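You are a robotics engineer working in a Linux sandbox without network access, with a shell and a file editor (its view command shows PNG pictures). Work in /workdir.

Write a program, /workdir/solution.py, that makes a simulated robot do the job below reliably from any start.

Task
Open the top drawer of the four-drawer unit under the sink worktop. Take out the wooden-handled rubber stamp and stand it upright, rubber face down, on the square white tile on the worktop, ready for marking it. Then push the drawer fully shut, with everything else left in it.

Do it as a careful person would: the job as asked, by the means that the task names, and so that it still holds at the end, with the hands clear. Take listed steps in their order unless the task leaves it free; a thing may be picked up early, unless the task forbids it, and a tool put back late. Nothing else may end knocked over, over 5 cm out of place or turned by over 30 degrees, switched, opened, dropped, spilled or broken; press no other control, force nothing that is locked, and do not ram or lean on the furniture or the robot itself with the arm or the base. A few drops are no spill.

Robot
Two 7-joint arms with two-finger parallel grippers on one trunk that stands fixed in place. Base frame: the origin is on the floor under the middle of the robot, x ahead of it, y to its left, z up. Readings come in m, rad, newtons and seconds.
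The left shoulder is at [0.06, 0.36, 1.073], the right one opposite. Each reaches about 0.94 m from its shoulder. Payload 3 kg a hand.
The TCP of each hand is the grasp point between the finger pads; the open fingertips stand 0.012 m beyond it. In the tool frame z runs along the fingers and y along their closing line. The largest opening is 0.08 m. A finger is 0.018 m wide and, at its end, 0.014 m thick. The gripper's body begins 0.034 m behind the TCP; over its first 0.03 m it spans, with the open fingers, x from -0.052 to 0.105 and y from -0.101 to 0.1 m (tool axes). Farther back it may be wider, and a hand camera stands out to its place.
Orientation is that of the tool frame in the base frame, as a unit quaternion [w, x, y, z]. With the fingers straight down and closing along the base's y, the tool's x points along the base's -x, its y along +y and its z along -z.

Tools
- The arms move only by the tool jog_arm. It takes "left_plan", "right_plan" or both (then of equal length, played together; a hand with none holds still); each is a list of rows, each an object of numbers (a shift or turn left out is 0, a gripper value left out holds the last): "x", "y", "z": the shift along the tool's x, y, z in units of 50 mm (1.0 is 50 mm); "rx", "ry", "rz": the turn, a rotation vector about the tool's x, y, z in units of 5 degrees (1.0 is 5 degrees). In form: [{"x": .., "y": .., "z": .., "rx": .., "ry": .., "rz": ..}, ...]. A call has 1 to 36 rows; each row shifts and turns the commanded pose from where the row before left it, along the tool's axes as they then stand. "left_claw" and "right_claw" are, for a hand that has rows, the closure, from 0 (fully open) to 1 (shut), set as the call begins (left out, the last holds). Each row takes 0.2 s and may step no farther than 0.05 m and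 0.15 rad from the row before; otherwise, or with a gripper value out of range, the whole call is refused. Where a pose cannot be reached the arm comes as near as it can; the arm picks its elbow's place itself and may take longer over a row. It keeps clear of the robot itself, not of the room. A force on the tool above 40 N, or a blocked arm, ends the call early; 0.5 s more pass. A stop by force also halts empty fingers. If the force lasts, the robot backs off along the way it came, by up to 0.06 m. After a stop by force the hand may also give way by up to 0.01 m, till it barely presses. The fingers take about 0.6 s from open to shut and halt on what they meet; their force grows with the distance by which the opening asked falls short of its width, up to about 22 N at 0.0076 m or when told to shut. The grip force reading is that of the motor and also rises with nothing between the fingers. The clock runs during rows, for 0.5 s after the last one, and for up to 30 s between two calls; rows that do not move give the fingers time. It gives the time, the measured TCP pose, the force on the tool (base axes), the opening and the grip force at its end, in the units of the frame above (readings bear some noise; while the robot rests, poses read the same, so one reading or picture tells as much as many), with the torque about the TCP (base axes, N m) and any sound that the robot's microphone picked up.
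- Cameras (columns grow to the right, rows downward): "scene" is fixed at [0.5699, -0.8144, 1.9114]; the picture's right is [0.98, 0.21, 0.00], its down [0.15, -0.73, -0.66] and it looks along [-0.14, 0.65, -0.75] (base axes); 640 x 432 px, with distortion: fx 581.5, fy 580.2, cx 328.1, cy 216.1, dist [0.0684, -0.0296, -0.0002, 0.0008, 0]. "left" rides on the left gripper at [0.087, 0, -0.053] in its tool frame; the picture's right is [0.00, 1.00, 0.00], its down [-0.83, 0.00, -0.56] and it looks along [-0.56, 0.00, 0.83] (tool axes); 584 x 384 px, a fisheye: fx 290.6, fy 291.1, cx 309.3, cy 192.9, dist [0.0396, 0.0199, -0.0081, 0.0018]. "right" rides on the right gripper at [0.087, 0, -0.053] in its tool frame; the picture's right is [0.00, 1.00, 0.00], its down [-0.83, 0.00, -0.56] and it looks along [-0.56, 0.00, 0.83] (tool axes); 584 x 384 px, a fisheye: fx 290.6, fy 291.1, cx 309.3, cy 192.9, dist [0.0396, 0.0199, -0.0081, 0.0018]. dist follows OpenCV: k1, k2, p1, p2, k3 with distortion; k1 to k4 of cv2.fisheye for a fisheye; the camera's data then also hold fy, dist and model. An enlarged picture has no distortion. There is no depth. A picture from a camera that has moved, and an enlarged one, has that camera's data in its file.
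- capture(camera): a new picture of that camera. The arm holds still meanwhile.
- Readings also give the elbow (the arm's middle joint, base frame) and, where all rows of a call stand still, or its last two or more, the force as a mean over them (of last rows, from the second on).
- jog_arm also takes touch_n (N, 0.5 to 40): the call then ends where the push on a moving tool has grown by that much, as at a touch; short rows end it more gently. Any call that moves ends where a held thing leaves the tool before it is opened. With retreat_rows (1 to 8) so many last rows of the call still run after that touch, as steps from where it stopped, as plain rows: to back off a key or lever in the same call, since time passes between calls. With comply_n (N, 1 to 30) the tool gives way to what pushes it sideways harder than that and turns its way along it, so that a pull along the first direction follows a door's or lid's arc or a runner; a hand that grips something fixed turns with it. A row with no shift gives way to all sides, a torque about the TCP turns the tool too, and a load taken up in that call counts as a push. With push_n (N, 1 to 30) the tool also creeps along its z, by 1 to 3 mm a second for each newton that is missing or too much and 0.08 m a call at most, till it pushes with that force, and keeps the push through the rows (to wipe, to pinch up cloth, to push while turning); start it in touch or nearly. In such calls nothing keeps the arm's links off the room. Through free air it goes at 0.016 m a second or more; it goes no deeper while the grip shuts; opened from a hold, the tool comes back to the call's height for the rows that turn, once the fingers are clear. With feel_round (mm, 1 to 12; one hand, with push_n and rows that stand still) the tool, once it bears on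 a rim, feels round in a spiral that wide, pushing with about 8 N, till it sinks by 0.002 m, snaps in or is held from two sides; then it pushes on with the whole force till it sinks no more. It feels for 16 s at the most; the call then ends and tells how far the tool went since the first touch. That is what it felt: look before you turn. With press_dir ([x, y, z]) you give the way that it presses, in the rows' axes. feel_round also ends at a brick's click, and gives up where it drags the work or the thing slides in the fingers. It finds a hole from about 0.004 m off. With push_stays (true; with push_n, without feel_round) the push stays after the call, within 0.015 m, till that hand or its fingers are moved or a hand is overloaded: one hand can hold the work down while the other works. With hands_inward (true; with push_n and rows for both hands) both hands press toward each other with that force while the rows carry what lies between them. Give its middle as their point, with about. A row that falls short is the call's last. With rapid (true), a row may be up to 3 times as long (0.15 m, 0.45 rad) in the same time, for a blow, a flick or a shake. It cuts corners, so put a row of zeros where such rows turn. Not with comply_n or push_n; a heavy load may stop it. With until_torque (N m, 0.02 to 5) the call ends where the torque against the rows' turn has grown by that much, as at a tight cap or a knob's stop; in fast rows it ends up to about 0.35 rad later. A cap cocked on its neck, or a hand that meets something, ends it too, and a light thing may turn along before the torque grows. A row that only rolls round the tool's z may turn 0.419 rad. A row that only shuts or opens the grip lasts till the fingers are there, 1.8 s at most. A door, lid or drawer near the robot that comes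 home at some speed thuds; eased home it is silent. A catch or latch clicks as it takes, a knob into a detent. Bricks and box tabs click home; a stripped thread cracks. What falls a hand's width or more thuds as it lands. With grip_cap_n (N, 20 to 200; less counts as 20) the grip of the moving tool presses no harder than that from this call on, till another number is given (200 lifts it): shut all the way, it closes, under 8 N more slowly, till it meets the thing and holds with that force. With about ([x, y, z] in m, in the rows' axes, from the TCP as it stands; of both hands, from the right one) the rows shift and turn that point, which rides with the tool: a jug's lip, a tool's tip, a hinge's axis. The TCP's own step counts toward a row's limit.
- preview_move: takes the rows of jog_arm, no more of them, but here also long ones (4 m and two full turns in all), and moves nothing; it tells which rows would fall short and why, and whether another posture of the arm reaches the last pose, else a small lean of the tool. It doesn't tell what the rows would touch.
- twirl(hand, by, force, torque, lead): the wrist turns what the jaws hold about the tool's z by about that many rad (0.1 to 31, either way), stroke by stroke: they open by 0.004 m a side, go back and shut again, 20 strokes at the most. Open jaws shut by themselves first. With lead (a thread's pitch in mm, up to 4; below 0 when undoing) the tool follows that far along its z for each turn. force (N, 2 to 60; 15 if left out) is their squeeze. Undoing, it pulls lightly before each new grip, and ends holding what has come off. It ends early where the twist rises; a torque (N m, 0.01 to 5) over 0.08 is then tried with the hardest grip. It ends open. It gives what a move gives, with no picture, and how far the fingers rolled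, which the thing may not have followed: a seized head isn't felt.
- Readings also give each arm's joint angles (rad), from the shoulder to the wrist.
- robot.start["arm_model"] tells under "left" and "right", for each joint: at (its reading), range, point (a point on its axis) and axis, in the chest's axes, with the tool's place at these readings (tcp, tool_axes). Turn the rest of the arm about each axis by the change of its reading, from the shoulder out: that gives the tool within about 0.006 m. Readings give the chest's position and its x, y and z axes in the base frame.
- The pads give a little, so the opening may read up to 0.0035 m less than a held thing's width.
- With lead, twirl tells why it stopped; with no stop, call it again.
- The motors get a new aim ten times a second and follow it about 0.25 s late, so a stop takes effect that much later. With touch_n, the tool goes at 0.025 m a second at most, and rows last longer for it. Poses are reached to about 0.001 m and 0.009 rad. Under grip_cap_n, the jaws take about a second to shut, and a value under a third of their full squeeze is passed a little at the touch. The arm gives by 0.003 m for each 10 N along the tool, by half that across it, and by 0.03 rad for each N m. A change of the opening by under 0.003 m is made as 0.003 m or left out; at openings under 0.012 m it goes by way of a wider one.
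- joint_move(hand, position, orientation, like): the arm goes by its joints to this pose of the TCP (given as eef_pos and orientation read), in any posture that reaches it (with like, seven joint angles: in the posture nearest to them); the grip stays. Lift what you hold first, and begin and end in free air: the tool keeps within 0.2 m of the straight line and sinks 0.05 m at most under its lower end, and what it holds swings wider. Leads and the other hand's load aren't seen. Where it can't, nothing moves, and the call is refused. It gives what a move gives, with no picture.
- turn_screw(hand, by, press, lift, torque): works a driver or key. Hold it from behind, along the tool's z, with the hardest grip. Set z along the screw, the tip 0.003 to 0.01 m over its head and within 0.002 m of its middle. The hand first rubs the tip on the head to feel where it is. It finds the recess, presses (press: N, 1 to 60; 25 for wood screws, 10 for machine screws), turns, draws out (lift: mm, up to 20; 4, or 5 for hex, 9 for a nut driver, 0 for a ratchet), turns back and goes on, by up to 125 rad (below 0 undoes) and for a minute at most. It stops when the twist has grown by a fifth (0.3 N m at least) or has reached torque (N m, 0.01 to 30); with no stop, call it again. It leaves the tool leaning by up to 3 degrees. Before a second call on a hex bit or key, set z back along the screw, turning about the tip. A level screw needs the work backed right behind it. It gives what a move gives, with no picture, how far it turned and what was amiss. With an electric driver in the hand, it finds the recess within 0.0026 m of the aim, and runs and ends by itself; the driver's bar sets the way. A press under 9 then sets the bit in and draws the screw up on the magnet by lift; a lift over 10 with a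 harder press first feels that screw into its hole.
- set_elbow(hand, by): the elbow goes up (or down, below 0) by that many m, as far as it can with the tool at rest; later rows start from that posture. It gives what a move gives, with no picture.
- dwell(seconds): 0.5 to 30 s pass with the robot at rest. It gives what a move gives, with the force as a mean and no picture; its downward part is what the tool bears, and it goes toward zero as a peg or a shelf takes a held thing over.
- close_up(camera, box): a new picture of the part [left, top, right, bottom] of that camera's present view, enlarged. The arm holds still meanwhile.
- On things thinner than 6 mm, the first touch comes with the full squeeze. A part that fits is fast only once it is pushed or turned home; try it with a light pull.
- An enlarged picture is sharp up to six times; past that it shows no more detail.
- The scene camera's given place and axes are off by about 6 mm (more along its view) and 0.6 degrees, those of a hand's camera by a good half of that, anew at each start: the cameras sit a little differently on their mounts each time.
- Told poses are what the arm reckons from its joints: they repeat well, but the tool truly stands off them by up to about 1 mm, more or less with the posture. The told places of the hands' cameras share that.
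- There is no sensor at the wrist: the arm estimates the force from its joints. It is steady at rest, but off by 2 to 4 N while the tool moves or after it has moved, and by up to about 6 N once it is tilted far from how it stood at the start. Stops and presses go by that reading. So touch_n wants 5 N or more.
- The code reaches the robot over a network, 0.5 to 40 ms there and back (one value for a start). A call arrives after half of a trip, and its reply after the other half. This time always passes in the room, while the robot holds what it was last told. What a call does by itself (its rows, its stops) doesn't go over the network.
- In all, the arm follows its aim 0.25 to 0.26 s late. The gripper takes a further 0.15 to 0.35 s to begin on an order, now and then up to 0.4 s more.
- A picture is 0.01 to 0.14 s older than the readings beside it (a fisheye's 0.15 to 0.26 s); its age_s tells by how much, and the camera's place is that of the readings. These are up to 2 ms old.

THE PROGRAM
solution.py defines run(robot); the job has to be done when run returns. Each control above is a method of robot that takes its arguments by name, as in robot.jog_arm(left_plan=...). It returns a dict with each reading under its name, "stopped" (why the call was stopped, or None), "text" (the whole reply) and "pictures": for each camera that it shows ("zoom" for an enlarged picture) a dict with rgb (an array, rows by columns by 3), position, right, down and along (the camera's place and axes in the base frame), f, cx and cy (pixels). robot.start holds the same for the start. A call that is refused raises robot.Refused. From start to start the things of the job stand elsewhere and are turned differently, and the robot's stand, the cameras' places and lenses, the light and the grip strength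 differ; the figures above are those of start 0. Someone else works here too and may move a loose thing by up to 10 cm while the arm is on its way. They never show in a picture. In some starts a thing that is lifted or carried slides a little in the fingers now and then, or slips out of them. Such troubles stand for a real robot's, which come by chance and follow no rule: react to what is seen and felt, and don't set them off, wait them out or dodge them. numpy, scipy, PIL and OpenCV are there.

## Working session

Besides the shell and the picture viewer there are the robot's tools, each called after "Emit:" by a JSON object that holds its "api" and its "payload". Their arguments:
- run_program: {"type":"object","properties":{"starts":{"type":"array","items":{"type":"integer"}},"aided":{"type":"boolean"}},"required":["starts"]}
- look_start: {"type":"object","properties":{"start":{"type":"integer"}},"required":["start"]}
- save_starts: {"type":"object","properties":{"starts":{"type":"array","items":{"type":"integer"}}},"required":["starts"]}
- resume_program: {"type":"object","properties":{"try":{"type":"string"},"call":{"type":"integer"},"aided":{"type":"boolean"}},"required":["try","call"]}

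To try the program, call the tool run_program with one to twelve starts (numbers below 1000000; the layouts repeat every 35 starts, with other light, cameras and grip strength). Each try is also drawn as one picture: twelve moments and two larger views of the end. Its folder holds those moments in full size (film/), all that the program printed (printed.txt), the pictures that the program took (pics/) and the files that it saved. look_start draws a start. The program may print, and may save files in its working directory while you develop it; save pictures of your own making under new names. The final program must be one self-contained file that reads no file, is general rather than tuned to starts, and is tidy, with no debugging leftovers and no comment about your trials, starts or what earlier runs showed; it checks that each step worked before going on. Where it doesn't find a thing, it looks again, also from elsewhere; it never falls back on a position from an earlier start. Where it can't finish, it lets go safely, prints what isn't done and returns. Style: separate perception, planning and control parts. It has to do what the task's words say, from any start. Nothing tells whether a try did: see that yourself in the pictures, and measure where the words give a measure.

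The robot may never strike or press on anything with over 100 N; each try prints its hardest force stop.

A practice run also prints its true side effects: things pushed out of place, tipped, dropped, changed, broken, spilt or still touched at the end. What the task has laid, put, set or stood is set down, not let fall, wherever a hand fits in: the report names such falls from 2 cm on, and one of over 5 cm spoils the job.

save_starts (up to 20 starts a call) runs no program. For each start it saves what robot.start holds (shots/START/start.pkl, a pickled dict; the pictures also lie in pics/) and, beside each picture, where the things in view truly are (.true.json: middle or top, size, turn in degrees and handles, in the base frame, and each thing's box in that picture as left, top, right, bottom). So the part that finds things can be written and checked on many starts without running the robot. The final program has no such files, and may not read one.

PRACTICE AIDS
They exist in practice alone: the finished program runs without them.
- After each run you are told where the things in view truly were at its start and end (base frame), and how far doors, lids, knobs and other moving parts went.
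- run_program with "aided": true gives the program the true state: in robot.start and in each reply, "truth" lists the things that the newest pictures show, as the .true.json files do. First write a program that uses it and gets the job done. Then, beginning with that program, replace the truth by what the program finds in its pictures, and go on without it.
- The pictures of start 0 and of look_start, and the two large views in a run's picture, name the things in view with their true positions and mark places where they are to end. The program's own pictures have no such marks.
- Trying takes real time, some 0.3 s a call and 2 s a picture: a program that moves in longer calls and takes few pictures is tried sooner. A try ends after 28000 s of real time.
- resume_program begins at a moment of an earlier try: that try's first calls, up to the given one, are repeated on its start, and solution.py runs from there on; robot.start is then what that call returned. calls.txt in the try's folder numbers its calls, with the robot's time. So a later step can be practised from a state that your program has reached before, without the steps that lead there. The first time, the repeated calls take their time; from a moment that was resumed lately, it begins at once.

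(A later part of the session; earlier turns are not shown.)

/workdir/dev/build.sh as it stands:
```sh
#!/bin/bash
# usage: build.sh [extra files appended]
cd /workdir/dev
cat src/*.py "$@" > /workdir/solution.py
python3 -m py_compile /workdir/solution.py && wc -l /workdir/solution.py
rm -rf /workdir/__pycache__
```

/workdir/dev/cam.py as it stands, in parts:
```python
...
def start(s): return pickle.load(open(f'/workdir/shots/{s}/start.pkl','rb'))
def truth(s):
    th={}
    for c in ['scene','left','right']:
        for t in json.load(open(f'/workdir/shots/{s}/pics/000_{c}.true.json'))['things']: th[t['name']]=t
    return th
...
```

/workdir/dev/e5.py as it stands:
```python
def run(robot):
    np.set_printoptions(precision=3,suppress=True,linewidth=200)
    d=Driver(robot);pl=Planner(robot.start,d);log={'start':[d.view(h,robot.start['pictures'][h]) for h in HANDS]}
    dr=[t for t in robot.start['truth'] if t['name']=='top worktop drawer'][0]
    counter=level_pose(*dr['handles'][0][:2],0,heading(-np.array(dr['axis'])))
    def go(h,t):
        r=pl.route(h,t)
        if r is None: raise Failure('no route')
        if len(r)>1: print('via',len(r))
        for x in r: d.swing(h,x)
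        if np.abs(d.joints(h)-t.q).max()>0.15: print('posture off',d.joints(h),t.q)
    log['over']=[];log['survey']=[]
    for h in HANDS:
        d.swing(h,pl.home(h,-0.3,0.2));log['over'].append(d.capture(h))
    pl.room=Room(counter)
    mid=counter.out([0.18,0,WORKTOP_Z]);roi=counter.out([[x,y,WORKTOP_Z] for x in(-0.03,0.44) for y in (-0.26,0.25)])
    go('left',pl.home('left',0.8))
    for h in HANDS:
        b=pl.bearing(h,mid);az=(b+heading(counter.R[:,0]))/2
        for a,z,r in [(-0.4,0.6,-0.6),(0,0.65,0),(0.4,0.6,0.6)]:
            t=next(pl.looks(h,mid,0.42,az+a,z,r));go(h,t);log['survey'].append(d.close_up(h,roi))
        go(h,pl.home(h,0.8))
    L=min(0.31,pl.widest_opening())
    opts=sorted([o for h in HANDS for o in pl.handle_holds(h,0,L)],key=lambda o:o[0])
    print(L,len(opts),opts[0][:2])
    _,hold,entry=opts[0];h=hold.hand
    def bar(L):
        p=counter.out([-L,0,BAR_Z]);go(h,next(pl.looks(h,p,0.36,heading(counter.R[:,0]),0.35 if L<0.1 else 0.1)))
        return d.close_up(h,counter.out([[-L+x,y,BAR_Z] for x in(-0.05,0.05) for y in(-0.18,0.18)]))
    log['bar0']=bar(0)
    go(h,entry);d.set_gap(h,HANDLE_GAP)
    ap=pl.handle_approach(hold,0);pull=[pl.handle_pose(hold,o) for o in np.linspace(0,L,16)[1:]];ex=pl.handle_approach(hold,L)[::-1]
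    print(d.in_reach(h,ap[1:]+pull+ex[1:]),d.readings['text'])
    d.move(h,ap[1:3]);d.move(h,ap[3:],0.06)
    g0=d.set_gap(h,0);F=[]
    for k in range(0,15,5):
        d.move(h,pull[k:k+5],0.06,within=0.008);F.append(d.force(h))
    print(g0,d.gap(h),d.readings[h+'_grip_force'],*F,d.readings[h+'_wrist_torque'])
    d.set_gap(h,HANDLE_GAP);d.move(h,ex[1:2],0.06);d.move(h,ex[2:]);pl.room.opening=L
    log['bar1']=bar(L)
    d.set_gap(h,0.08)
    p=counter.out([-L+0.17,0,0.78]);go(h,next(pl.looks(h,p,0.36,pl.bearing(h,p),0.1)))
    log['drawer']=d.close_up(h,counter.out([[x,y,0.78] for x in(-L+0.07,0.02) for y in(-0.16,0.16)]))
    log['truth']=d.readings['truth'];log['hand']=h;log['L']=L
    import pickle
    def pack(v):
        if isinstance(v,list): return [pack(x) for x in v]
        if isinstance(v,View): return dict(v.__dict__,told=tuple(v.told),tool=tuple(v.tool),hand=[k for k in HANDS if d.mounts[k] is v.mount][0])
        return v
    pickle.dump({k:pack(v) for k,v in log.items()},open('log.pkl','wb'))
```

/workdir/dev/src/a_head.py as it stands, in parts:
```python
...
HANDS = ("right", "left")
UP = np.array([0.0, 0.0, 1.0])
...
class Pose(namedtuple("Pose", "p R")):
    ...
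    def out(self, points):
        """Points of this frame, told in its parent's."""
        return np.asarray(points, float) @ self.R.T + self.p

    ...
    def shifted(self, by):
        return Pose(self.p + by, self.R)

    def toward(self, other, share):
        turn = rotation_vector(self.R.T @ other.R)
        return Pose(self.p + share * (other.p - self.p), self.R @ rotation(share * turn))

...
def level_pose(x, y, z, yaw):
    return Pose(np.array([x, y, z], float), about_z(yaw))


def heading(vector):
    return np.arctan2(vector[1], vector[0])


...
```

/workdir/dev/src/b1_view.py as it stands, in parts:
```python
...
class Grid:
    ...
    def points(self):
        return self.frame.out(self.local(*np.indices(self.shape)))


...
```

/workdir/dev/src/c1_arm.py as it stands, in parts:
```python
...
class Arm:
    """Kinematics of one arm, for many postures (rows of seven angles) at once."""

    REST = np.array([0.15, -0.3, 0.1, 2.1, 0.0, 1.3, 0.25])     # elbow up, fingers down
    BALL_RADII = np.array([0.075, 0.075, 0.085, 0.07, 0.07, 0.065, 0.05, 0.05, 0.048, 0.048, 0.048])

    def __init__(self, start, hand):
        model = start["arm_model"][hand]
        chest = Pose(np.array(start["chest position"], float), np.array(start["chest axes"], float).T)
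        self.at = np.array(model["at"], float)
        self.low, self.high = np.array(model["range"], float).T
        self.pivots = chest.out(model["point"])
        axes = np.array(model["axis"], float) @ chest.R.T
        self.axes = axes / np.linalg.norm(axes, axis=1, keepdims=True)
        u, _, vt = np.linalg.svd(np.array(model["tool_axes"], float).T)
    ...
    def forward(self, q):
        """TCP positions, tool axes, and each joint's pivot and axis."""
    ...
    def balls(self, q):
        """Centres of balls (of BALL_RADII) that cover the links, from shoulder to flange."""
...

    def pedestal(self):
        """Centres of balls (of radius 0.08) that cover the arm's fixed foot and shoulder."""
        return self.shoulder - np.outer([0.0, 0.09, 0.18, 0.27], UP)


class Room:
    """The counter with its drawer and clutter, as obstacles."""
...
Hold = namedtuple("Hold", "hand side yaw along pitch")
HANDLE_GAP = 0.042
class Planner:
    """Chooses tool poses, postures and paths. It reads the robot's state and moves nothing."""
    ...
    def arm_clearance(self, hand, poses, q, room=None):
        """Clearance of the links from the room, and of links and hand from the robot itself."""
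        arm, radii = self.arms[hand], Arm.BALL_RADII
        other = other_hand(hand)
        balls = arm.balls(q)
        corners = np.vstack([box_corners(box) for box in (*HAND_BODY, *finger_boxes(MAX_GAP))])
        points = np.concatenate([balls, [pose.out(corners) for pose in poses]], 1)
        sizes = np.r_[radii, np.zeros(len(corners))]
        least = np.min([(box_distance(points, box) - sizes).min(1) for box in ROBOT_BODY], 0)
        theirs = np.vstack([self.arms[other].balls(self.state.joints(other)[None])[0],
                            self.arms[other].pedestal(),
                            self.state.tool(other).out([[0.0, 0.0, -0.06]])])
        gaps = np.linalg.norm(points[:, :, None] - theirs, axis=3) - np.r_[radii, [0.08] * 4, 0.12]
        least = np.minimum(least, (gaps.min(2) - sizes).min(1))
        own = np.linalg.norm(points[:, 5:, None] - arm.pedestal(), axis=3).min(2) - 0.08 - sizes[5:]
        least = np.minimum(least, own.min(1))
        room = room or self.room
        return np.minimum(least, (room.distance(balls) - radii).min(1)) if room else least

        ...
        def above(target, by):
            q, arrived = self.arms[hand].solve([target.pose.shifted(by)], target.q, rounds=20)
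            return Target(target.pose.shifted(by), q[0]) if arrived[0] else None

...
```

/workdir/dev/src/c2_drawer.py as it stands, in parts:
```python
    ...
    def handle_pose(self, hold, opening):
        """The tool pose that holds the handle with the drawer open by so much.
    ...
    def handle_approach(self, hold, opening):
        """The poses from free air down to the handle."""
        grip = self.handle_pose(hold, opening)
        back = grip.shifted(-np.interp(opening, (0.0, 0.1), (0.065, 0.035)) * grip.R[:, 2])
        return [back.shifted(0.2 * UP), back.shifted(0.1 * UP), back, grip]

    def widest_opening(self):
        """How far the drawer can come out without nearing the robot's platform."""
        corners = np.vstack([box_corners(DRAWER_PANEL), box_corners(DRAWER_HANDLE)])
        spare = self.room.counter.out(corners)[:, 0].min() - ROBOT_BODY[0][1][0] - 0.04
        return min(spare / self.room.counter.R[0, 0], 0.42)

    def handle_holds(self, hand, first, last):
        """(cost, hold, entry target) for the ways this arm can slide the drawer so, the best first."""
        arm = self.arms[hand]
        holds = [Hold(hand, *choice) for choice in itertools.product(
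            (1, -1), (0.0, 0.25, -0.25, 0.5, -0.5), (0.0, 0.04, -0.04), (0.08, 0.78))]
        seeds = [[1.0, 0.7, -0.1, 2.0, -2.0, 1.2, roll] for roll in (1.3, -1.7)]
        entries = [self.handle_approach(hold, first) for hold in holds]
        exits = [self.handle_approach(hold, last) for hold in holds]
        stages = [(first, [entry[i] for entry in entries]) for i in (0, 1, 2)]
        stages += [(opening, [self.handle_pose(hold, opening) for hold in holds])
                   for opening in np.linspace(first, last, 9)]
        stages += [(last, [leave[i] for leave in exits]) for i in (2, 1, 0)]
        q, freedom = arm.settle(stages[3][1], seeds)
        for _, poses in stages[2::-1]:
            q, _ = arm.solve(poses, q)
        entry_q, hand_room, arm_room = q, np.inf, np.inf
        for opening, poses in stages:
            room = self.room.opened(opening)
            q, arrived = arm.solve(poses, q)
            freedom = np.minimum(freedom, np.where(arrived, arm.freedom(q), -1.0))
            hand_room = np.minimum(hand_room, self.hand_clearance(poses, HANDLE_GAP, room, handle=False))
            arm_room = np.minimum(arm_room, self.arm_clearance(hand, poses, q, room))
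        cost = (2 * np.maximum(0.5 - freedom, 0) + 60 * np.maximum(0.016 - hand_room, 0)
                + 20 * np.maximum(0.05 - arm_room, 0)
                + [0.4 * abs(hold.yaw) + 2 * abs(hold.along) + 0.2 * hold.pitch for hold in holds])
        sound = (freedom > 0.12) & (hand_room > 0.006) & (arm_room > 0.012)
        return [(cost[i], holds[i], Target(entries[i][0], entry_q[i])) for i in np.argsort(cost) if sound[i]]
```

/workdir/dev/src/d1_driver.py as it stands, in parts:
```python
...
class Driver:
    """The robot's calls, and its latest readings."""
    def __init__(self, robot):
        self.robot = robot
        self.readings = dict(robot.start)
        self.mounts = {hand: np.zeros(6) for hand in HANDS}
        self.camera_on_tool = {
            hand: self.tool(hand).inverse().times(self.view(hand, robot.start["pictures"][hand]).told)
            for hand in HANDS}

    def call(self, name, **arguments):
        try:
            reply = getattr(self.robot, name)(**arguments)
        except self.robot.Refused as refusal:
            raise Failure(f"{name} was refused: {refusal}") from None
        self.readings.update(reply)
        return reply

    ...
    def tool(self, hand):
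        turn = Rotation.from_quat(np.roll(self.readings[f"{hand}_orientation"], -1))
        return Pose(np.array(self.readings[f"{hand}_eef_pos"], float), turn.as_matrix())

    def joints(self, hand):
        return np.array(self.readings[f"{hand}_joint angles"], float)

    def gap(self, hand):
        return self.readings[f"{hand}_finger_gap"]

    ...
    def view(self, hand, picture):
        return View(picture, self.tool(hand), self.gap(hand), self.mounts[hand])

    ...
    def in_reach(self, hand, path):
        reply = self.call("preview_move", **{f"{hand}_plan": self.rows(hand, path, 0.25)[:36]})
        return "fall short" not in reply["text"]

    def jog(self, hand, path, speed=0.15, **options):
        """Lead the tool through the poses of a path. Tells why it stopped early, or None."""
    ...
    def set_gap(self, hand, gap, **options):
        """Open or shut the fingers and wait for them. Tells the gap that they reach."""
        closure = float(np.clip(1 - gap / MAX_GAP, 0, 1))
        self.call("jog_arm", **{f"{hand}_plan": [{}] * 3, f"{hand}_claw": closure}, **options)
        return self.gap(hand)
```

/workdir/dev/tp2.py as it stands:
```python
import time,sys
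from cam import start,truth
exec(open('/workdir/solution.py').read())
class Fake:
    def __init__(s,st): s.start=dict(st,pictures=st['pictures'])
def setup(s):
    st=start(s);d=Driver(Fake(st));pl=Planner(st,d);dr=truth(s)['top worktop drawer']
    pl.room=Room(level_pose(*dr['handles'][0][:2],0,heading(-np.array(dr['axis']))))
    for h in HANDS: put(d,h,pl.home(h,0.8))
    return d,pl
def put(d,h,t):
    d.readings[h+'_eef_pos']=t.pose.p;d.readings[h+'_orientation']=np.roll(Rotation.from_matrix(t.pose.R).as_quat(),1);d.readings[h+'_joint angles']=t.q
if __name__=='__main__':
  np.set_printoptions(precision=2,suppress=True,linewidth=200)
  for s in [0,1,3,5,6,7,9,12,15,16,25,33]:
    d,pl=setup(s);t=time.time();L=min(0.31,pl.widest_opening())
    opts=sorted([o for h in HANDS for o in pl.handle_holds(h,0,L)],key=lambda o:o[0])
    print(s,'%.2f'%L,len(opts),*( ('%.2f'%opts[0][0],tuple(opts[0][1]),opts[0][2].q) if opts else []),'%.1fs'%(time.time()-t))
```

Emit:
{"api": "resume_program", "payload": {"try": "008_start16", "call": 33}}

```text
start 16: the program ran to its end; ended at 54 s after 1 calls; force stops 0; side effects: none; picture: runs/009_start16/film.png
truly, at the start (base frame, m): top worktop drawer middle [0.876, -0.186, 0.788], slid to 0.0 (shut 0.0, open 0.475); blank tile middle [0.929, -0.048, 0.913], turned -52.0 degrees; sponge middle [0.748, -0.03, 0.926]
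truly, at the end (base frame, m): top worktop drawer middle [0.569, -0.186, 0.788], slid to 0.3075 (shut 0.0, open 0.475); rubber stamp middle [0.457, -0.155, 0.804], turned -3.0 degrees; blank tile middle [0.929, -0.048, 0.913], turned -52.0 degrees; ink pad middle [0.513, -0.298, 0.776], turned -90.0 degrees; marker pen middle [0.574, -0.148, 0.777], turned -80.0 degrees; pencil middle [0.664, -0.148, 0.771], turned -95.0 degrees
truly, parts that move: top worktop drawer slides from 0 (shut) to 475 (open) mm: 0 at the start, 0 to 307.5 on the way, 307.5 at the end; water spray trigger turns from 0 (shut) to 20 (open) degrees: -0 at the start, -0 to -0 on the way, -0 at the end; second worktop drawer slides from 0 (shut) to 475 (open) mm: 0 at the start, 0 to 0 on the way, 0 at the end; third worktop drawer slides from 0 (shut) to 475 (open) mm: 0 at the start, 0 to 0 on the way, 0 at the end
clock: 53.8
left_eef_pos: [0.2931, -0.1852, 0.857]
left_orientation: [0.272, 0.651, 0.655, 0.272]
left_force: [-0.4, 0.7, -0.8]
left_wrist_torque: [-0.13, -0.38, -0.17]
left_finger_gap: 0.0418
left_grip_force: 0.1
left_joint angles: [1.1, 0.478, 0.229, 2.08, -1.314, 0.897, 0.768]
left_elbow: [0.1418, 0.1581, 1.3169]
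left hand out of reach, approached as far as the arm can: row 2 (row 2: the arm would meet the other arm; short by 0.024 m and 0.0 rad)
right_eef_pos: [0.29, -0.5968, 1.2931]
right_orientation: [0.0, 0.388, 0.922, 0.0]
right_force: [0.7, -0.7, 3.3]
right_wrist_torque: [0.2, 0.12, 0.06]
right_finger_gap: 0.0801
right_grip_force: 0.0
right_joint angles: [-0.396, -0.695, -0.248, 2.112, -0.159, 1.709, 0.188]
right_elbow: [-0.0779, -0.3239, 1.3671]
left joints allow a turn about the tool's z of: [4.363, -1.222]
chest position: [0.0, 0.0001, 1.0729]
chest axes: [[1.0, 0.0, 0.0], [0.0, 1.0, 0.0], [0.0, 0.0, 1.0]]
['stopped', 'text', 'clock', 'left_eef_pos', 'left_orientation', 'left_force', 'left_wrist_torque', 'left_finger_gap', 'left_grip_force', 'left_joint angles', 'left_elbow', 'left hand out of reach, approached as far as the arm can', 'right_eef_pos', 'right_orientation', 'right_force', 'right_wrist_torque', 'right_finger_gap', 'right_grip_force', 'right_joint angles', 'right_elbow', "left joints allow a turn about the tool's z of", 'chest position', 'chest axes', 'pictures', 'arm_model']
True
every row is in reach
```

```bash
cd /workdir/dev && ./build.sh >/dev/null && cat > t2.py <<'EOF'
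from tp2 import *
np.set_printoptions(precision=3,suppress=True,linewidth=200)
d,pl=setup(16)
ql=np.array([1.1,0.478,0.229,2.08,-1.314,0.897,0.768]);qr=np.array([-0.396,-0.695,-0.248,2.112,-0.159,1.709,0.188])
A,B=pl.arms['left'],pl.arms['right']
print(A.forward(ql[None])[0],A.forward(ql[None])[2][0]); print(B.forward(qr[None])[2][0])
a=A.balls(ql[None])[0];b=np.vstack([B.balls(qr[None])[0],B.pedestal()])
print(a)
g=np.linalg.norm(a[:,None]-b,axis=2)-Arm.BALL_RADII[:,None]-np.r_[Arm.BALL_RADII,[.08]*4]
print(g.min(1),g.argmin(1))
EOF
python3 t2.py
```

```text
[[ 0.293 -0.185  0.857]] [[ 0.06   0.36   1.073]
 [ 0.06   0.36   1.073]
 [ 0.126  0.231  1.354]
 [ 0.142  0.158  1.316]
 [ 0.189 -0.122  1.046]
 [ 0.189 -0.122  1.046]
 [ 0.222 -0.186  0.927]]
[[ 0.06  -0.36   1.073]
 [ 0.06  -0.36   1.073]
 [-0.127 -0.282  1.316]
 [-0.078 -0.324  1.367]
 [ 0.217 -0.547  1.5  ]
 [ 0.217 -0.547  1.5  ]
 [ 0.289 -0.597  1.393]]
[[ 0.093  0.295  1.213]
 [ 0.116  0.25   1.311]
 [ 0.142  0.158  1.316]
 [ 0.172  0.024  1.26 ]
 [ 0.18  -0.044  1.161]
 [ 0.189 -0.122  1.046]
 [ 0.22  -0.164  1.077]
 [ 0.158 -0.081  1.015]
 [ 0.119 -0.186  1.029]
 [ 0.158 -0.186  0.991]
 [ 0.194 -0.186  0.956]]
[0.473 0.435 0.353 0.262 0.2   0.127 0.123 0.168 0.061 0.072 0.093] [ 1  1  1  0 11 11 11 12 11 12 12]
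```

```bash
cd /workdir/dev && python3 - <<'EOF'
import re
p='src/c1_arm.py';s=open(p).read()
s=s.replace('''    BALL_RADII = np.array([0.075, 0.075, 0.085, 0.07, 0.07, 0.065, 0.05, 0.05, 0.048, 0.048, 0.048])
''','''    BALL_RADII = np.array([0.075, 0.075, 0.085, 0.07, 0.07, 0.065, 0.05, 0.05, 0.048, 0.048, 0.048])
    PEDESTAL_RADII = np.array([0.08, 0.08, 0.08, 0.095, 0.11])
''')
s=s.replace('''    def pedestal(self):
        """Centres of balls (of radius 0.08) that cover the arm's fixed foot and shoulder."""
        return self.shoulder - np.outer([0.0, 0.09, 0.18, 0.27], UP)
''','''    def pedestal(self, q):
        """Centres of balls (of PEDESTAL_RADII) that cover the arm's shoulder and foot."""
        barrel = 0.06 * self.forward(q)[3][:, 1]
        column = (np.broadcast_to(-depth * UP, barrel.shape) for depth in (0.09, 0.18, 0.27))
        return self.shoulder + np.stack([barrel, -barrel, *column], 1)
''')
s=s.replace('''        theirs = np.vstack([self.arms[other].balls(self.state.joints(other)[None])[0],
                            self.arms[other].pedestal(),
                            self.state.tool(other).out([[0.0, 0.0, -0.06]])])
        gaps = np.linalg.norm(points[:, :, None] - theirs, axis=3) - np.r_[radii, [0.08] * 4, 0.12]
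        least = np.minimum(least, (gaps.min(2) - sizes).min(1))
        own = np.linalg.norm(points[:, 5:, None] - arm.pedestal(), axis=3).min(2) - 0.08 - sizes[5:]
        least = np.minimum(least, own.min(1))
''','''        resting = self.state.joints(other)[None]
        theirs = np.vstack([self.arms[other].balls(resting)[0], self.arms[other].pedestal(resting)[0],
                            self.state.tool(other).out([[0.0, 0.0, -0.06]])])
        gaps = np.linalg.norm(points[:, :, None] - theirs, axis=3) - np.r_[radii, Arm.PEDESTAL_RADII, 0.12]
        least = np.minimum(least, (gaps.min(2) - sizes).min(1))
        gaps = np.linalg.norm(points[:, 5:, None] - arm.pedestal(q)[:, None], axis=3) - Arm.PEDESTAL_RADII
        least = np.minimum(least, (gaps.min(2) - sizes[5:]).min(1))
''')
open(p,'w').write(s)
p='src/c2_drawer.py';s=open(p).read()
s=s.replace('''        return [back.shifted(0.2 * UP), back.shifted(0.1 * UP), back, grip]''','''        above = back.shifted(np.interp(opening, (0.0, 0.15), (0.2, 0.11)) * UP)
        return [above, above.toward(back, 0.5), back, grip]''')
s=s.replace("20 * np.maximum(0.05 - arm_room, 0)","20 * np.maximum(0.06 - arm_room, 0)").replace("(arm_room > 0.012)","(arm_room > 0.015)")
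open(p,'w').write(s)
EOF
./build.sh && cat > t3.py <<'EOF'
from tp2 import *
np.set_printoptions(precision=2,suppress=True,linewidth=200)
for s in range(35):
    d,pl=setup(s);t=time.time();out=[]
    for L in (0.34,0.30,0.26,0.22):
        if L>pl.widest_opening(): out.append('---');continue
        opts=sorted([o for h in HANDS for o in pl.handle_holds(h,0,L)],key=lambda o:o[0])
        out.append('%2d %.2f %s'%(len(opts),opts[0][0],opts[0][1].hand[0]) if opts else 'none')
    print(s,pl.room.counter.p[:2],'%3.0f'%np.degrees(heading(pl.room.counter.R[:,0])),' | '.join(out))
EOF
python3 t3.py
```

```text
716 /workdir/solution.py
0 [0.58 0.1 ]  45 none | 18 1.00 l | 39 0.59 l | 69 0.20 l
1 [0.68 0.16]   0 16 0.66 r | 33 0.61 r | 56 0.48 r | 65 0.42 r
2 [0.58 0.06]   0  8 1.45 r | 27 1.35 r | 28 0.76 r | 54 0.57 r
3 [ 0.58 -0.29]   0 none | none | none |  3 1.28 l
4 [0.63 0.01]   0 34 1.34 r | 35 0.72 r | 59 0.64 r | 83 0.51 r
5 [ 0.6  -0.08] -45  6 1.29 l | 21 0.79 r | 40 0.58 r | 62 0.10 r
6 [0.53 0.01]   0 --- | 10 1.60 r | 32 1.57 r | 34 0.97 r
7 [ 0.53 -0.09]   0 --- |  8 1.41 l | 22 1.40 l | 23 0.86 l
8 [ 0.58 -0.04]   0 10 1.49 l | 30 1.42 l | 34 0.84 l | 58 0.57 l
9 [0.78 0.06]   0 70 0.42 r | 70 0.34 r | 70 0.02 r | 70 0.02 r
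10 [0.53 0.01]   0 --- | 10 1.60 r | 32 1.57 r | 34 0.97 r
11 [0.63 0.01]   0 34 1.34 r | 35 0.72 r | 59 0.64 r | 83 0.51 r
12 [0.65 0.03]  45 17 0.92 r | 25 0.65 l | 47 0.57 l | 55 0.02 l
13 [ 0.58 -0.04]   0 10 1.49 l | 30 1.42 l | 34 0.84 l | 58 0.57 l
14 [ 0.58 -0.04]   0 10 1.49 l | 30 1.42 l | 34 0.84 l | 58 0.57 l
15 [0.65 0.1 ]  45 23 0.64 l | 47 0.41 l | 63 0.02 l | 64 0.02 l
16 [ 0.63 -0.19]   0  8 1.28 l |  8 0.83 l | 22 0.65 l | 46 0.57 l
17 [0.53 0.01]   0 --- | 10 1.60 r | 32 1.57 r | 34 0.97 r
18 [ 0.63 -0.09]   0 22 1.20 l | 26 0.64 l | 48 0.56 l | 74 0.49 l
19 [0.53 0.01]   0 --- | 10 1.59 r | 32 1.56 r | 34 0.96 r
20 [ 0.68 -0.04]   0 37 0.64 l | 58 0.53 l | 77 0.48 l | 77 0.42 l
21 [ 0.58 -0.04]   0 10 1.49 l | 30 1.42 l | 34 0.84 l | 58 0.57 l
22 [ 0.63 -0.09]   0 22 1.20 l | 26 0.64 l | 48 0.56 l | 74 0.49 l
23 [0.68 0.06]   0 34 0.58 r | 58 0.53 r | 73 0.48 r | 76 0.42 r
24 [0.53 0.01]   0 --- | 10 1.60 r | 32 1.57 r | 34 0.97 r
25 [ 0.73 -0.09]   0 64 0.51 l | 70 0.46 l | 70 0.39 l | 70 0.08 l
26 [0.63 0.01]   0 34 1.34 r | 35 0.72 r | 59 0.64 r | 83 0.51 r
27 [0.73 0.01]   0 76 0.57 r | 76 0.46 r | 76 0.39 r | 76 0.08 r
28 [ 0.58 -0.04]   0 10 1.49 l | 30 1.42 l | 34 0.84 l | 58 0.57 l
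29 [ 0.68 -0.04]   0 37 0.64 l | 58 0.53 l | 77 0.48 l | 77 0.42 l
30 [0.58 0.06]   0  8 1.45 r | 27 1.35 r | 28 0.76 r | 54 0.57 r
31 [ 0.58 -0.04]   0 10 1.49 l | 30 1.42 l | 34 0.84 l | 58 0.57 l
32 [0.73 0.01]   0 76 0.57 r | 76 0.46 r | 76 0.39 r | 76 0.08 r
33 [0.72 0.03]  45 35 0.53 r | 46 0.30 l | 49 0.10 l | 50 0.10 l
34 [ 0.68 -0.04]   0 37 0.64 l | 58 0.53 l | 77 0.48 l | 77 0.42 l
```

```bash
cd /workdir/dev && python3 - <<'EOF'
p='src/c2_drawer.py';s=open(p).read()
s=s.replace("(1, -1), (0.0, 0.25, -0.25, 0.5, -0.5), (0.0, 0.04, -0.04), (0.08, 0.78))]","(1, -1), (0.0, 0.22, -0.22, 0.44, -0.44), (0.0, 0.048, -0.048), (0.08, 0.5, 0.8))]")
open(p,'w').write(s)
p='e5.py';s=open(p).read()
s=s.replace("def run(robot):\n","def run(robot):\n    log={};d=Driver(robot)\n    try: go_(robot,d,log)\n    except Failure as e: print('FAIL',e,[l for l in d.readings['text'].split('\\n') if 'row' in l])\n    import pickle\n    def pack(v):\n        if isinstance(v,list): return [pack(x) for x in v]\n        if isinstance(v,View): return dict(v.__dict__,told=tuple(v.told),tool=tuple(v.tool),hand=[k for k in HANDS if d.mounts[k] is v.mount][0])\n        return v\n    log['truth']=d.readings['truth'];log['truth0']=robot.start['truth']\n    pickle.dump({k:pack(v) for k,v in log.items()},open('log.pkl','wb'))\ndef go_(robot,d,log):\n")
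s=s.replace("d=Driver(robot);pl=Planner(robot.start,d);log={'start':[d.view(h,robot.start['pictures'][h]) for h in HANDS]}","pl=Planner(robot.start,d);log['start']=[d.view(h,robot.start['pictures'][h]) for h in HANDS]")
s=s.replace('''    L=min(0.31,pl.widest_opening())
    opts=sorted([o for h in HANDS for o in pl.handle_holds(h,0,L)],key=lambda o:o[0])
    print(L,len(opts),opts[0][:2])
    _,hold,entry=opts[0];h=hold.hand
''','''    opts=sorted([(o[0]+8*(0.3-L),L,*o[1:]) for L in (0.3,0.26,0.22) if L<pl.widest_opening() for h in HANDS for o in pl.handle_holds(h,0,L)],key=lambda o:o[0])
    _,L,hold,entry=opts[0];h=hold.hand;log['hand']=h;log['L']=L;print(L,tuple(hold))
''')
s=s[:s.index("    log['truth']=d.readings['truth'];log['hand']")]
s=s.replace("print(g0,d.gap(h),d.readings[h+'_grip_force'],*F,d.readings[h+'_wrist_torque'])","print(*F)")
s=s.replace("print(d.in_reach(h,ap[1:]+pull+ex[1:]),d.readings['text'])","\n    if not d.in_reach(h,ap[1:]+pull+ex[1:]): print(d.readings['text'])")
s=s.replace("        if len(r)>1: print('via',len(r))\n","")
open(p,'w').write(s)
EOF
./build.sh e5.py; cat e5.py | tail -22
```

```text
768 /workdir/solution.py
            t=next(pl.looks(h,mid,0.42,az+a,z,r));go(h,t);log['survey'].append(d.close_up(h,roi))
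        go(h,pl.home(h,0.8))
    opts=sorted([(o[0]+8*(0.3-L),L,*o[1:]) for L in (0.3,0.26,0.22) if L<pl.widest_opening() for h in HANDS for o in pl.handle_holds(h,0,L)],key=lambda o:o[0])
    _,L,hold,entry=opts[0];h=hold.hand;log['hand']=h;log['L']=L;print(L,tuple(hold))
    def bar(L):
        p=counter.out([-L,0,BAR_Z]);go(h,next(pl.looks(h,p,0.36,heading(counter.R[:,0]),0.35 if L<0.1 else 0.1)))
        return d.close_up(h,counter.out([[-L+x,y,BAR_Z] for x in(-0.05,0.05) for y in(-0.18,0.18)]))
    log['bar0']=bar(0)
    go(h,entry);d.set_gap(h,HANDLE_GAP)
    ap=pl.handle_approach(hold,0);pull=[pl.handle_pose(hold,o) for o in np.linspace(0,L,16)[1:]];ex=pl.handle_approach(hold,L)[::-1]
    
    if not d.in_reach(h,ap[1:]+pull+ex[1:]): print(d.readings['text'])
    d.move(h,ap[1:3]);d.move(h,ap[3:],0.06)
    g0=d.set_gap(h,0);F=[]
    for k in range(0,15,5):
        d.move(h,pull[k:k+5],0.06,within=0.008);F.append(d.force(h))
    print(*F)
    d.set_gap(h,HANDLE_GAP);d.move(h,ex[1:2],0.06);d.move(h,ex[2:]);pl.room.opening=L
    log['bar1']=bar(L)
    d.set_gap(h,0.08)
    p=counter.out([-L+0.17,0,0.78]);go(h,next(pl.looks(h,p,0.36,pl.bearing(h,p),0.1)))
    log['drawer']=d.close_up(h,counter.out([[x,y,0.78] for x in(-L+0.07,0.02) for y in(-0.16,0.16)]))
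```

Emit:
{"api": "run_program", "payload": {"starts": [3,16,5,6,12,15,18,7], "aided": true}}

```text
start 3: the program ran to its end; ended at 76 s after 40 calls; force stops 0; side effects: none; picture: runs/010_start3/film.png
truly, at the start (base frame, m): top worktop drawer middle [0.826, -0.286, 0.788], slid to 0.0 (shut 0.0, open 0.475); blank tile middle [0.624, -0.308, 0.913], turned -85.0 degrees; sponge middle [0.698, -0.13, 0.926]
truly, at the end (base frame, m): top worktop drawer middle [0.608, -0.286, 0.788], slid to 0.2186 (shut 0.0, open 0.475); rubber stamp middle [0.468, -0.168, 0.804], turned 125.0 degrees; blank tile middle [0.624, -0.308, 0.913], turned -85.0 degrees; sponge middle [0.698, -0.13, 0.926]; marker pen middle [0.612, -0.246, 0.777], turned -80.0 degrees; ink pad middle [0.552, -0.396, 0.776], turned -90.0 degrees
truly, parts that move: top worktop drawer slides from 0 (shut) to 475 (open) mm: 0 at the start, 0 to 218.6 on the way, 218.6 at the end; water spray trigger turns from 0 (shut) to 20 (open) degrees: -0 at the start, -0 to -0 on the way, -0 at the end; second worktop drawer slides from 0 (shut) to 475 (open) mm: 0 at the start, 0 to 0 on the way, 0 at the end; third worktop drawer slides from 0 (shut) to 475 (open) mm: 0 at the start, 0 to 0 on the way, 0 at the end
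posture off [ 0.068  0.086 -0.218  1.632  0.337  1.545 -0.131] [-0.084  0.084 -0.057  1.634  0.322  1.539 -0.124]
0.22 ('left', -1, -0.44, 0.048, 0.5)
[  0.1   2.6 -10.3] [  0.5   0.2 -11.8] [  0.2   0.9 -12.9]

start 16: the program ran to its end; ended at 66 s after 39 calls; force stops 0; side effects: none; picture: runs/010_start16/film.png
truly, at the start (base frame, m): top worktop drawer middle [0.876, -0.186, 0.788], slid to 0.0 (shut 0.0, open 0.475); blank tile middle [0.929, -0.048, 0.913], turned -52.0 degrees; sponge middle [0.748, -0.03, 0.926]
truly, at the end (base frame, m): top worktop drawer middle [0.579, -0.186, 0.788], slid to 0.2971 (shut 0.0, open 0.475); rubber stamp middle [0.467, -0.155, 0.804], turned -3.0 degrees; blank tile middle [0.929, -0.048, 0.913], turned -52.0 degrees; marker pen middle [0.584, -0.148, 0.777], turned -80.0 degrees; ink pad middle [0.524, -0.298, 0.776], turned -90.0 degrees; sponge middle [0.748, -0.03, 0.926]; pencil middle [0.674, -0.148, 0.771], turned -95.0 degrees; masking tape middle [0.744, -0.298, 0.78], turned -180.0 degrees
truly, parts that move: top worktop drawer slides from 0 (shut) to 475 (open) mm: 0 at the start, 0 to 297.1 on the way, 297.1 at the end; water spray trigger turns from 0 (shut) to 20 (open) degrees: -0 at the start, -0 to -0 on the way, -0 at the end; second worktop drawer slides from 0 (shut) to 475 (open) mm: 0 at the start, 0 to 0 on the way, 0 at the end; third worktop drawer slides from 0 (shut) to 475 (open) mm: 0 at the start, 0 to 0 on the way, 0 at the end
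0.3 ('left', 1, 0.0, 0.048, 0.5)
[ 5.3 -3.6  0.6] [ 2.8 -4.3  0.3] [ 4.3 -4.6 -2. ]

start 5: the program ran to its end; ended at 74 s after 40 calls; force stops 0; side effects: none; picture: runs/010_start5/film.png
truly, at the start (base frame, m): top worktop drawer middle [0.771, -0.256, 0.788], slid to 0.0 (shut 0.0, open 0.475); blank tile middle [0.799, -0.252, 0.913], turned -175.0 degrees; storage jar lid middle [0.706, -0.423, 1.004], turned -135.0 degrees; storage jar middle [0.706, -0.423, 0.96], turned -135.0 degrees; sponge middle [0.791, -0.055, 0.926]; water spray trigger middle [0.995, -0.316, 1.09], turned to -0.0 degrees (shut 0.0, open 20.0); kitchen roll middle [0.861, -0.55, 1.025], turned 135.0 degrees
truly, at the end (base frame, m): top worktop drawer middle [0.615, -0.101, 0.788], slid to 0.2198 (shut 0.0, open 0.475); rubber stamp middle [0.615, 0.086, 0.804], turned 72.0 degrees; blank tile middle [0.799, -0.252, 0.913], turned -175.0 degrees; sponge middle [0.791, -0.055, 0.926]; marker pen middle [0.634, -0.034, 0.777], turned -125.0 degrees; ink pad middle [0.485, -0.098, 0.776], turned -135.0 degrees; pencil middle [0.697, -0.098, 0.771], turned -140.0 degrees; storage jar lid middle [0.706, -0.423, 1.004], turned -135.0 degrees; storage jar middle [0.706, -0.423, 0.96], turned -135.0 degrees
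truly, parts that move: top worktop drawer slides from 0 (shut) to 475 (open) mm: 0 at the start, 0 to 219.8 on the way, 219.8 at the end; water spray trigger turns from 0 (shut) to 20 (open) degrees: -0 at the start, -0 to -0 on the way, -0 at the end; second worktop drawer slides from 0 (shut) to 475 (open) mm: 0 at the start, 0 to 0 on the way, 0 at the end; third worktop drawer slides from 0 (shut) to 475 (open) mm: 0 at the start, 0 to 0 on the way, 0 at the end
0.22 ('right', 1, -0.22, 0.0, 0.08)
[ 5.2 -2.3  0.7] [9.9 0.6 2.9] [8.6 1.6 0.8]

start 6: the program ran to its end; ended at 71 s after 39 calls; force stops 0; side effects: none; picture: runs/010_start6/film.png
truly, at the start (base frame, m): top worktop drawer middle [0.776, 0.013, 0.788], slid to 0.0 (shut 0.0, open 0.475); blank tile middle [0.886, 0.07, 0.913], turned -97.0 degrees; sponge middle [0.648, 0.17, 0.926]; storage jar lid middle [0.848, -0.15, 1.004], turned -90.0 degrees; storage jar middle [0.848, -0.15, 0.96], turned -90.0 degrees; water spray trigger middle [0.977, 0.13, 1.09], turned to -0.0 degrees (shut 0.0, open 20.0); water spray middle [1.008, 0.13, 1.022], turned 0.0 degrees
truly, at the end (base frame, m): top worktop drawer middle [0.559, 0.013, 0.788], slid to 0.2174 (shut 0.0, open 0.475); rubber stamp middle [0.439, 0.05, 0.804], turned -43.0 degrees; blank tile middle [0.886, 0.07, 0.913], turned -97.0 degrees; sponge middle [0.648, 0.17, 0.926]; marker pen middle [0.527, 0.074, 0.777], turned -80.0 degrees; ink pad middle [0.466, -0.076, 0.776], turned -90.0 degrees; storage jar lid middle [0.848, -0.15, 1.004], turned -90.0 degrees; storage jar middle [0.848, -0.15, 0.96], turned -90.0 degrees
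truly, parts that move: top worktop drawer slides from 0 (shut) to 475 (open) mm: 0 at the start, 0 to 217.4 on the way, 217.4 at the end; water spray trigger turns from 0 (shut) to 20 (open) degrees: -0 at the start, -0 to -0 on the way, -0 at the end; second worktop drawer slides from 0 (shut) to 475 (open) mm: 0 at the start, 0 to 0 on the way, 0 at the end; third worktop drawer slides from 0 (shut) to 475 (open) mm: 0 at the start, 0 to 0 on the way, 0 at the end
posture off [ 0.377  0.007  0.19   1.754 -0.023  1.328  0.33 ] [ 0.526  0.011  0.04   1.748 -0.017  1.33   0.326]
0.22 ('right', 1, 0.0, 0.048, 0.5)
[ 5.9 -0.6  5.2] [ 2.6 -0.8  4.9] [ 2.8 -2.6  5.6]

start 12: the program ran to its end; ended at 56 s after 33 calls; force stops 0; side effects: none; picture: runs/010_start12/film.png
truly, at the start (base frame, m): top worktop drawer middle [0.822, 0.205, 0.788], slid to 0.0 (shut 0.0, open 0.475); blank tile middle [0.716, 0.305, 0.913], turned -142.0 degrees; sponge middle [0.621, 0.225, 0.926]; water spray trigger middle [0.882, 0.429, 1.09], turned to -0.0 degrees (shut 0.0, open 20.0); storage jar lid middle [0.989, 0.14, 1.004], turned -45.0 degrees
truly, at the end (base frame, m): top worktop drawer middle [0.64, 0.023, 0.788], slid to 0.2576 (shut 0.0, open 0.475); rubber stamp middle [0.529, -0.046, 0.804], turned 90.0 degrees; blank tile middle [0.716, 0.305, 0.913], turned -142.0 degrees; ink pad middle [0.649, -0.095, 0.776], turned -45.0 degrees; marker pen middle [0.585, 0.053, 0.777], turned -35.0 degrees; pencil middle [0.649, 0.117, 0.771], turned -50.0 degrees; masking tape middle [0.804, 0.06, 0.78], turned -135.0 degrees
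truly, parts that move: top worktop drawer slides from 0 (shut) to 475 (open) mm: 0 at the start, 0 to 257.6 on the way, 257.6 at the end; water spray trigger turns from 0 (shut) to 20 (open) degrees: -0 at the start, -0 to -0 on the way, -0 at the end; tap spout turns from 0 (shut) to 60 (open) degrees: 0 at the start, 0 to 0 on the way, 0 at the end; second worktop drawer slides from 0 (shut) to 475 (open) mm: 0 at the start, 0 to 0 on the way, 0 at the end; third worktop drawer slides from 0 (shut) to 475 (open) mm: 0 at the start, 0 to 0 on the way, 0 at the end
0.26 ('left', 1, 0.0, -0.048, 0.5)
[-0.7  5.7  1.2] [-0.6  7.7  1.6] [-2.2 12.5  1.9]
FAIL the left hand ended 5 mm and 0.01 rad off its goal []

start 15: the program ran to its end; ended at 69 s after 39 calls; force stops 0; side effects: none; picture: runs/010_start15/film.png
truly, at the start (base frame, m): top worktop drawer middle [0.822, 0.276, 0.788], slid to 0.0 (shut 0.0, open 0.475); blank tile middle [0.766, 0.209, 0.913], turned -130.0 degrees; sponge middle [0.621, 0.296, 0.926]; water spray trigger middle [0.882, 0.5, 1.09], turned to -0.0 degrees (shut 0.0, open 20.0)
truly, at the end (base frame, m): top worktop drawer middle [0.611, 0.065, 0.788], slid to 0.298 (shut 0.0, open 0.475); rubber stamp middle [0.489, 0.028, 0.804], turned 19.0 degrees; blank tile middle [0.766, 0.209, 0.913], turned -130.0 degrees; marker pen middle [0.551, 0.09, 0.777], turned -35.0 degrees; ink pad middle [0.614, -0.059, 0.776], turned -45.0 degrees; pencil middle [0.614, 0.154, 0.771], turned -50.0 degrees; sponge middle [0.621, 0.296, 0.926]; masking tape middle [0.77, 0.097, 0.78], turned -135.0 degrees
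truly, parts that move: top worktop drawer slides from 0 (shut) to 475 (open) mm: 0 at the start, 0 to 298 on the way, 298 at the end; water spray trigger turns from 0 (shut) to 20 (open) degrees: -0 at the start, -0 to -0 on the way, -0 at the end; tap spout turns from 0 (shut) to 60 (open) degrees: 0 at the start, 0 to 0 on the way, 0 at the end; second worktop drawer slides from 0 (shut) to 475 (open) mm: 0 at the start, 0 to 0 on the way, 0 at the end; third worktop drawer slides from 0 (shut) to 475 (open) mm: 0 at the start, 0 to 0 on the way, 0 at the end
posture off [ 0.134  0.044  0.194  1.707 -0.038  1.347  0.639] [ 0.308  0.044  0.016  1.706 -0.031  1.349  0.634]
0.3 ('left', 1, 0.0, -0.048, 0.5)
[-1.4  6.4 -5.5] [-1.8  5.7 -8.7] [ 1.5  5.8 -9.8]

start 18: the program ran to its end; ended at 67 s after 39 calls; force stops 0; side effects: none; picture: runs/010_start18/film.png
truly, at the start (base frame, m): top worktop drawer middle [0.876, -0.086, 0.788], slid to 0.0 (shut 0.0, open 0.475); blank tile middle [0.926, -0.092, 0.913], turned -178.0 degrees; sponge middle [0.748, 0.07, 0.926]
truly, at the end (base frame, m): top worktop drawer middle [0.58, -0.086, 0.788], slid to 0.2965 (shut 0.0, open 0.475); rubber stamp middle [0.466, -0.029, 0.804], turned 103.0 degrees; blank tile middle [0.926, -0.092, 0.913], turned -178.0 degrees; marker pen middle [0.584, -0.049, 0.777], turned -80.0 degrees; ink pad middle [0.524, -0.199, 0.776], turned -90.0 degrees; sponge middle [0.748, 0.07, 0.926]; pencil middle [0.674, -0.049, 0.771], turned -95.0 degrees; masking tape middle [0.744, -0.199, 0.78], turned -180.0 degrees
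truly, parts that move: top worktop drawer slides from 0 (shut) to 475 (open) mm: 0 at the start, 0 to 297.4 on the way, 296.5 at the end; water spray trigger turns from 0 (shut) to 20 (open) degrees: -0 at the start, -0 to -0 on the way, -0 at the end; second worktop drawer slides from 0 (shut) to 475 (open) mm: 0 at the start, 0 to 0 on the way, 0 at the end; third worktop drawer slides from 0 (shut) to 475 (open) mm: 0 at the start, 0 to 0 on the way, 0 at the end
0.3 ('left', 1, 0.0, 0.0, 0.8)
[ 2.7  0.3 -5.2] [  1.   -2.8 -29.6] [  4.1   0.6 -30. ]

start 7: the program ran to its end; ended at 57 s after 33 calls; force stops 0; side effects: none; picture: runs/010_start7/film.png
truly, at the start (base frame, m): top worktop drawer middle [0.776, -0.086, 0.788], slid to 0.0 (shut 0.0, open 0.475); blank tile middle [0.756, -0.098, 0.913], turned 43.0 degrees; sponge middle [0.648, 0.07, 0.926]; storage jar lid middle [0.848, -0.25, 1.004], turned -90.0 degrees; storage jar middle [0.848, -0.25, 0.96], turned -90.0 degrees
truly, at the end (base frame, m): top worktop drawer middle [0.557, -0.086, 0.788], slid to 0.2191 (shut 0.0, open 0.475); rubber stamp middle [0.444, 0.038, 0.804], turned 14.0 degrees; blank tile middle [0.756, -0.098, 0.913], turned 43.0 degrees; ink pad middle [0.475, -0.176, 0.776], turned -90.0 degrees; marker pen middle [0.535, -0.026, 0.777], turned -80.0 degrees; sponge middle [0.648, 0.07, 0.926]
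truly, parts that move: top worktop drawer slides from 0 (shut) to 475 (open) mm: 0 at the start, 0 to 219.6 on the way, 219.1 at the end; water spray trigger turns from 0 (shut) to 20 (open) degrees: -0 at the start, -0 to -0 on the way, -0 at the end; second worktop drawer slides from 0 (shut) to 475 (open) mm: 0 at the start, 0 to 0 on the way, 0 at the end; third worktop drawer slides from 0 (shut) to 475 (open) mm: 0 at the start, 0 to 0 on the way, 0 at the end
0.22 ('left', 1, 0.0, 0.0, 0.5)
[  2.5  -6.6 -10.5] [  2.   -8.  -14.4] [  3.6 -13.4 -19.9]
FAIL the left hand ended 6 mm and 0.01 rad off its goal []
```

```bash
cd /workdir/dev && cat > e6.py <<'EOF'
def run(robot):
    np.set_printoptions(precision=4,suppress=True,linewidth=200)
    d=Driver(robot);h='left'
    def show(n): r=d.readings;print(n,r['clock'],r[h+'_eef_pos'],r[h+'_orientation'],r[h+'_force'],r[h+'_wrist_torque'],r[h+'_finger_gap'],r['stopped'])
    show('start')
    d.call('jog_arm',left_plan=[{}]*2);show('still')
    d.set_gap(h,HANDLE_GAP);show('open')
    d.call('jog_arm',left_plan=[{}]*2);show('still')
    t=d.tool(h);g=t.shifted(-0.035*t.R[:,2]);print(g.p)
    d.jog(h,[g],0.06);show('back')
    d.call('jog_arm',left_plan=[{}]*2);show('still')
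EOF
sed -i 's/self.view(hand, robot.start\["pictures"\]\[hand\]).told)/self.view(hand, robot.start["pictures"][hand]).told)/' src/d1_driver.py
cat > e6b.py <<'EOF'
class Driver(Driver):
    def __init__(self, robot):
        self.robot = robot
        self.readings = dict(robot.start)
EOF
./build.sh e6b.py e6.py; sed -n 26,33p ../runs/010_start7/calls.txt
```

```text
731 /workdir/solution.py
26 41.8 s jog_arm
27 44.3 s jog_arm
28 46.0 s jog_arm
29 48.5 s jog_arm
30 51.0 s jog_arm
31 53.6 s jog_arm
32 55.5 s jog_arm
33 56.6 s jog_arm
```

Emit:
{"api": "resume_program", "payload": {"try": "010_start7", "call": 31}}

```text
start 7: the program ran to its end; ended at 60 s after 5 calls; force stops 0; side effects: none; picture: runs/011_start7/film.png
truly, at the start (base frame, m): top worktop drawer middle [0.776, -0.086, 0.788], slid to 0.0 (shut 0.0, open 0.475); blank tile middle [0.756, -0.098, 0.913], turned 43.0 degrees; sponge middle [0.648, 0.07, 0.926]; storage jar lid middle [0.848, -0.25, 1.004], turned -90.0 degrees; storage jar middle [0.848, -0.25, 0.96], turned -90.0 degrees
truly, at the end (base frame, m): top worktop drawer middle [0.557, -0.086, 0.788], slid to 0.2191 (shut 0.0, open 0.475); rubber stamp middle [0.444, 0.038, 0.804], turned 14.0 degrees; blank tile middle [0.756, -0.098, 0.913], turned 43.0 degrees; ink pad middle [0.475, -0.176, 0.776], turned -90.0 degrees; marker pen middle [0.535, -0.026, 0.777], turned -80.0 degrees; sponge middle [0.648, 0.07, 0.926]
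truly, parts that move: top worktop drawer slides from 0 (shut) to 475 (open) mm: 0 at the start, 0 to 219.6 on the way, 219.1 at the end; water spray trigger turns from 0 (shut) to 20 (open) degrees: -0 at the start, -0 to -0 on the way, -0 at the end; second worktop drawer slides from 0 (shut) to 475 (open) mm: 0 at the start, 0 to 0 on the way, 0 at the end; third worktop drawer slides from 0 (shut) to 475 (open) mm: 0 at the start, 0 to 0 on the way, 0 at the end
start 53.6 [0.3081, -0.0867, 0.805] [0.359, 0.61, 0.609, 0.359] [3.6, -13.4, -19.9] [0.02, -0.07, 0.06] 0.0117 None
still 54.5 [0.3081, -0.0867, 0.805] [0.359, 0.61, 0.609, 0.359] [3.3, -13.5, -19.6] [0.04, -0.1, 0.09] 0.0117 None
open 56.6 [0.3076, -0.0868, 0.805] [0.359, 0.61, 0.609, 0.359] [0.6, -0.7, -0.6] [0.07, -0.09, 0.09] 0.0419 None
still 57.5 [0.3076, -0.0868, 0.805] [0.359, 0.61, 0.609, 0.359] [0.7, -0.7, -0.6] [0.07, -0.08, 0.09] 0.0419 None
[ 0.277  -0.0868  0.822 ]
back 58.7 [0.2761, -0.0845, 0.8284] [0.359, 0.61, 0.609, 0.359] [1.1, -2.1, -1.6] [0.26, -0.1, 0.08] 0.0419 None
still 59.6 [0.2763, -0.0844, 0.8281] [0.359, 0.61, 0.609, 0.359] [1.1, -2.1, -1.7] [0.25, -0.11, 0.07] 0.0419 None
```

```bash
cd /workdir/dev
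python3 -c "
from cam import *
print(truth(18)['top worktop drawer']['handles'])"; cat > e6.py <<'EOF'
def run(robot):
    np.set_printoptions(precision=4,suppress=True,linewidth=200)
    d=Driver(robot);h='left'
    def show(n): r=d.readings;print(n,r['clock'],r[h+'_eef_pos'],r[h+'_orientation'],r[h+'_force'],r[h+'_wrist_torque'],r[h+'_finger_gap'],r['stopped'])
    pl=Planner(robot.start,d);pl.room=Room(level_pose(0.633,-0.086,0,0));hold=Hold('left',1,0,0,0.8)
    show('start')
    for opt in ({},{'comply_n':8}):
        pull=[pl.handle_pose(hold,o) for o in np.linspace(0,0.3,26)]
        d.jog(h,pull[1:],0.07,**opt);show('out');print(pull[-1].p)
        d.jog(h,pull[-2:0:-1],0.07,**opt);show('in');print(pull[1].p)
        d.set_gap(h,HANDLE_GAP);d.jog(h,pull[1:2]);d.jog(h,pull[1:2]);show('free');d.set_gap(h,0);show('held')
        d.jog(h,[pull[0].shifted([0.004,0,0])],0.015,touch_n=20);show('home')
        d.set_gap(h,HANDLE_GAP);d.jog(h,pull[:1]);d.jog(h,pull[:1]);show('free');d.set_gap(h,0);show('held')
EOF
./build.sh e6b.py e6.py; sed -n 24,33p ../runs/010_start18/calls.txt
```

```text
[[0.63, -0.086, 0.805]]
733 /workdir/solution.py
24 41.2 s jog_arm
25 41.2 s preview_move
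26 43.4 s jog_arm
27 45.1 s jog_arm
28 47.4 s jog_arm
29 49.9 s jog_arm
30 52.5 s jog_arm
31 55.0 s jog_arm
32 57.3 s jog_arm
33 58.4 s jog_arm
```

```bash
cd /workdir/dev && sed -i 's/0.633,-0.086/0.63,-0.086/' e6.py && ./build.sh e6b.py e6.py
```

```text
733 /workdir/solution.py
```

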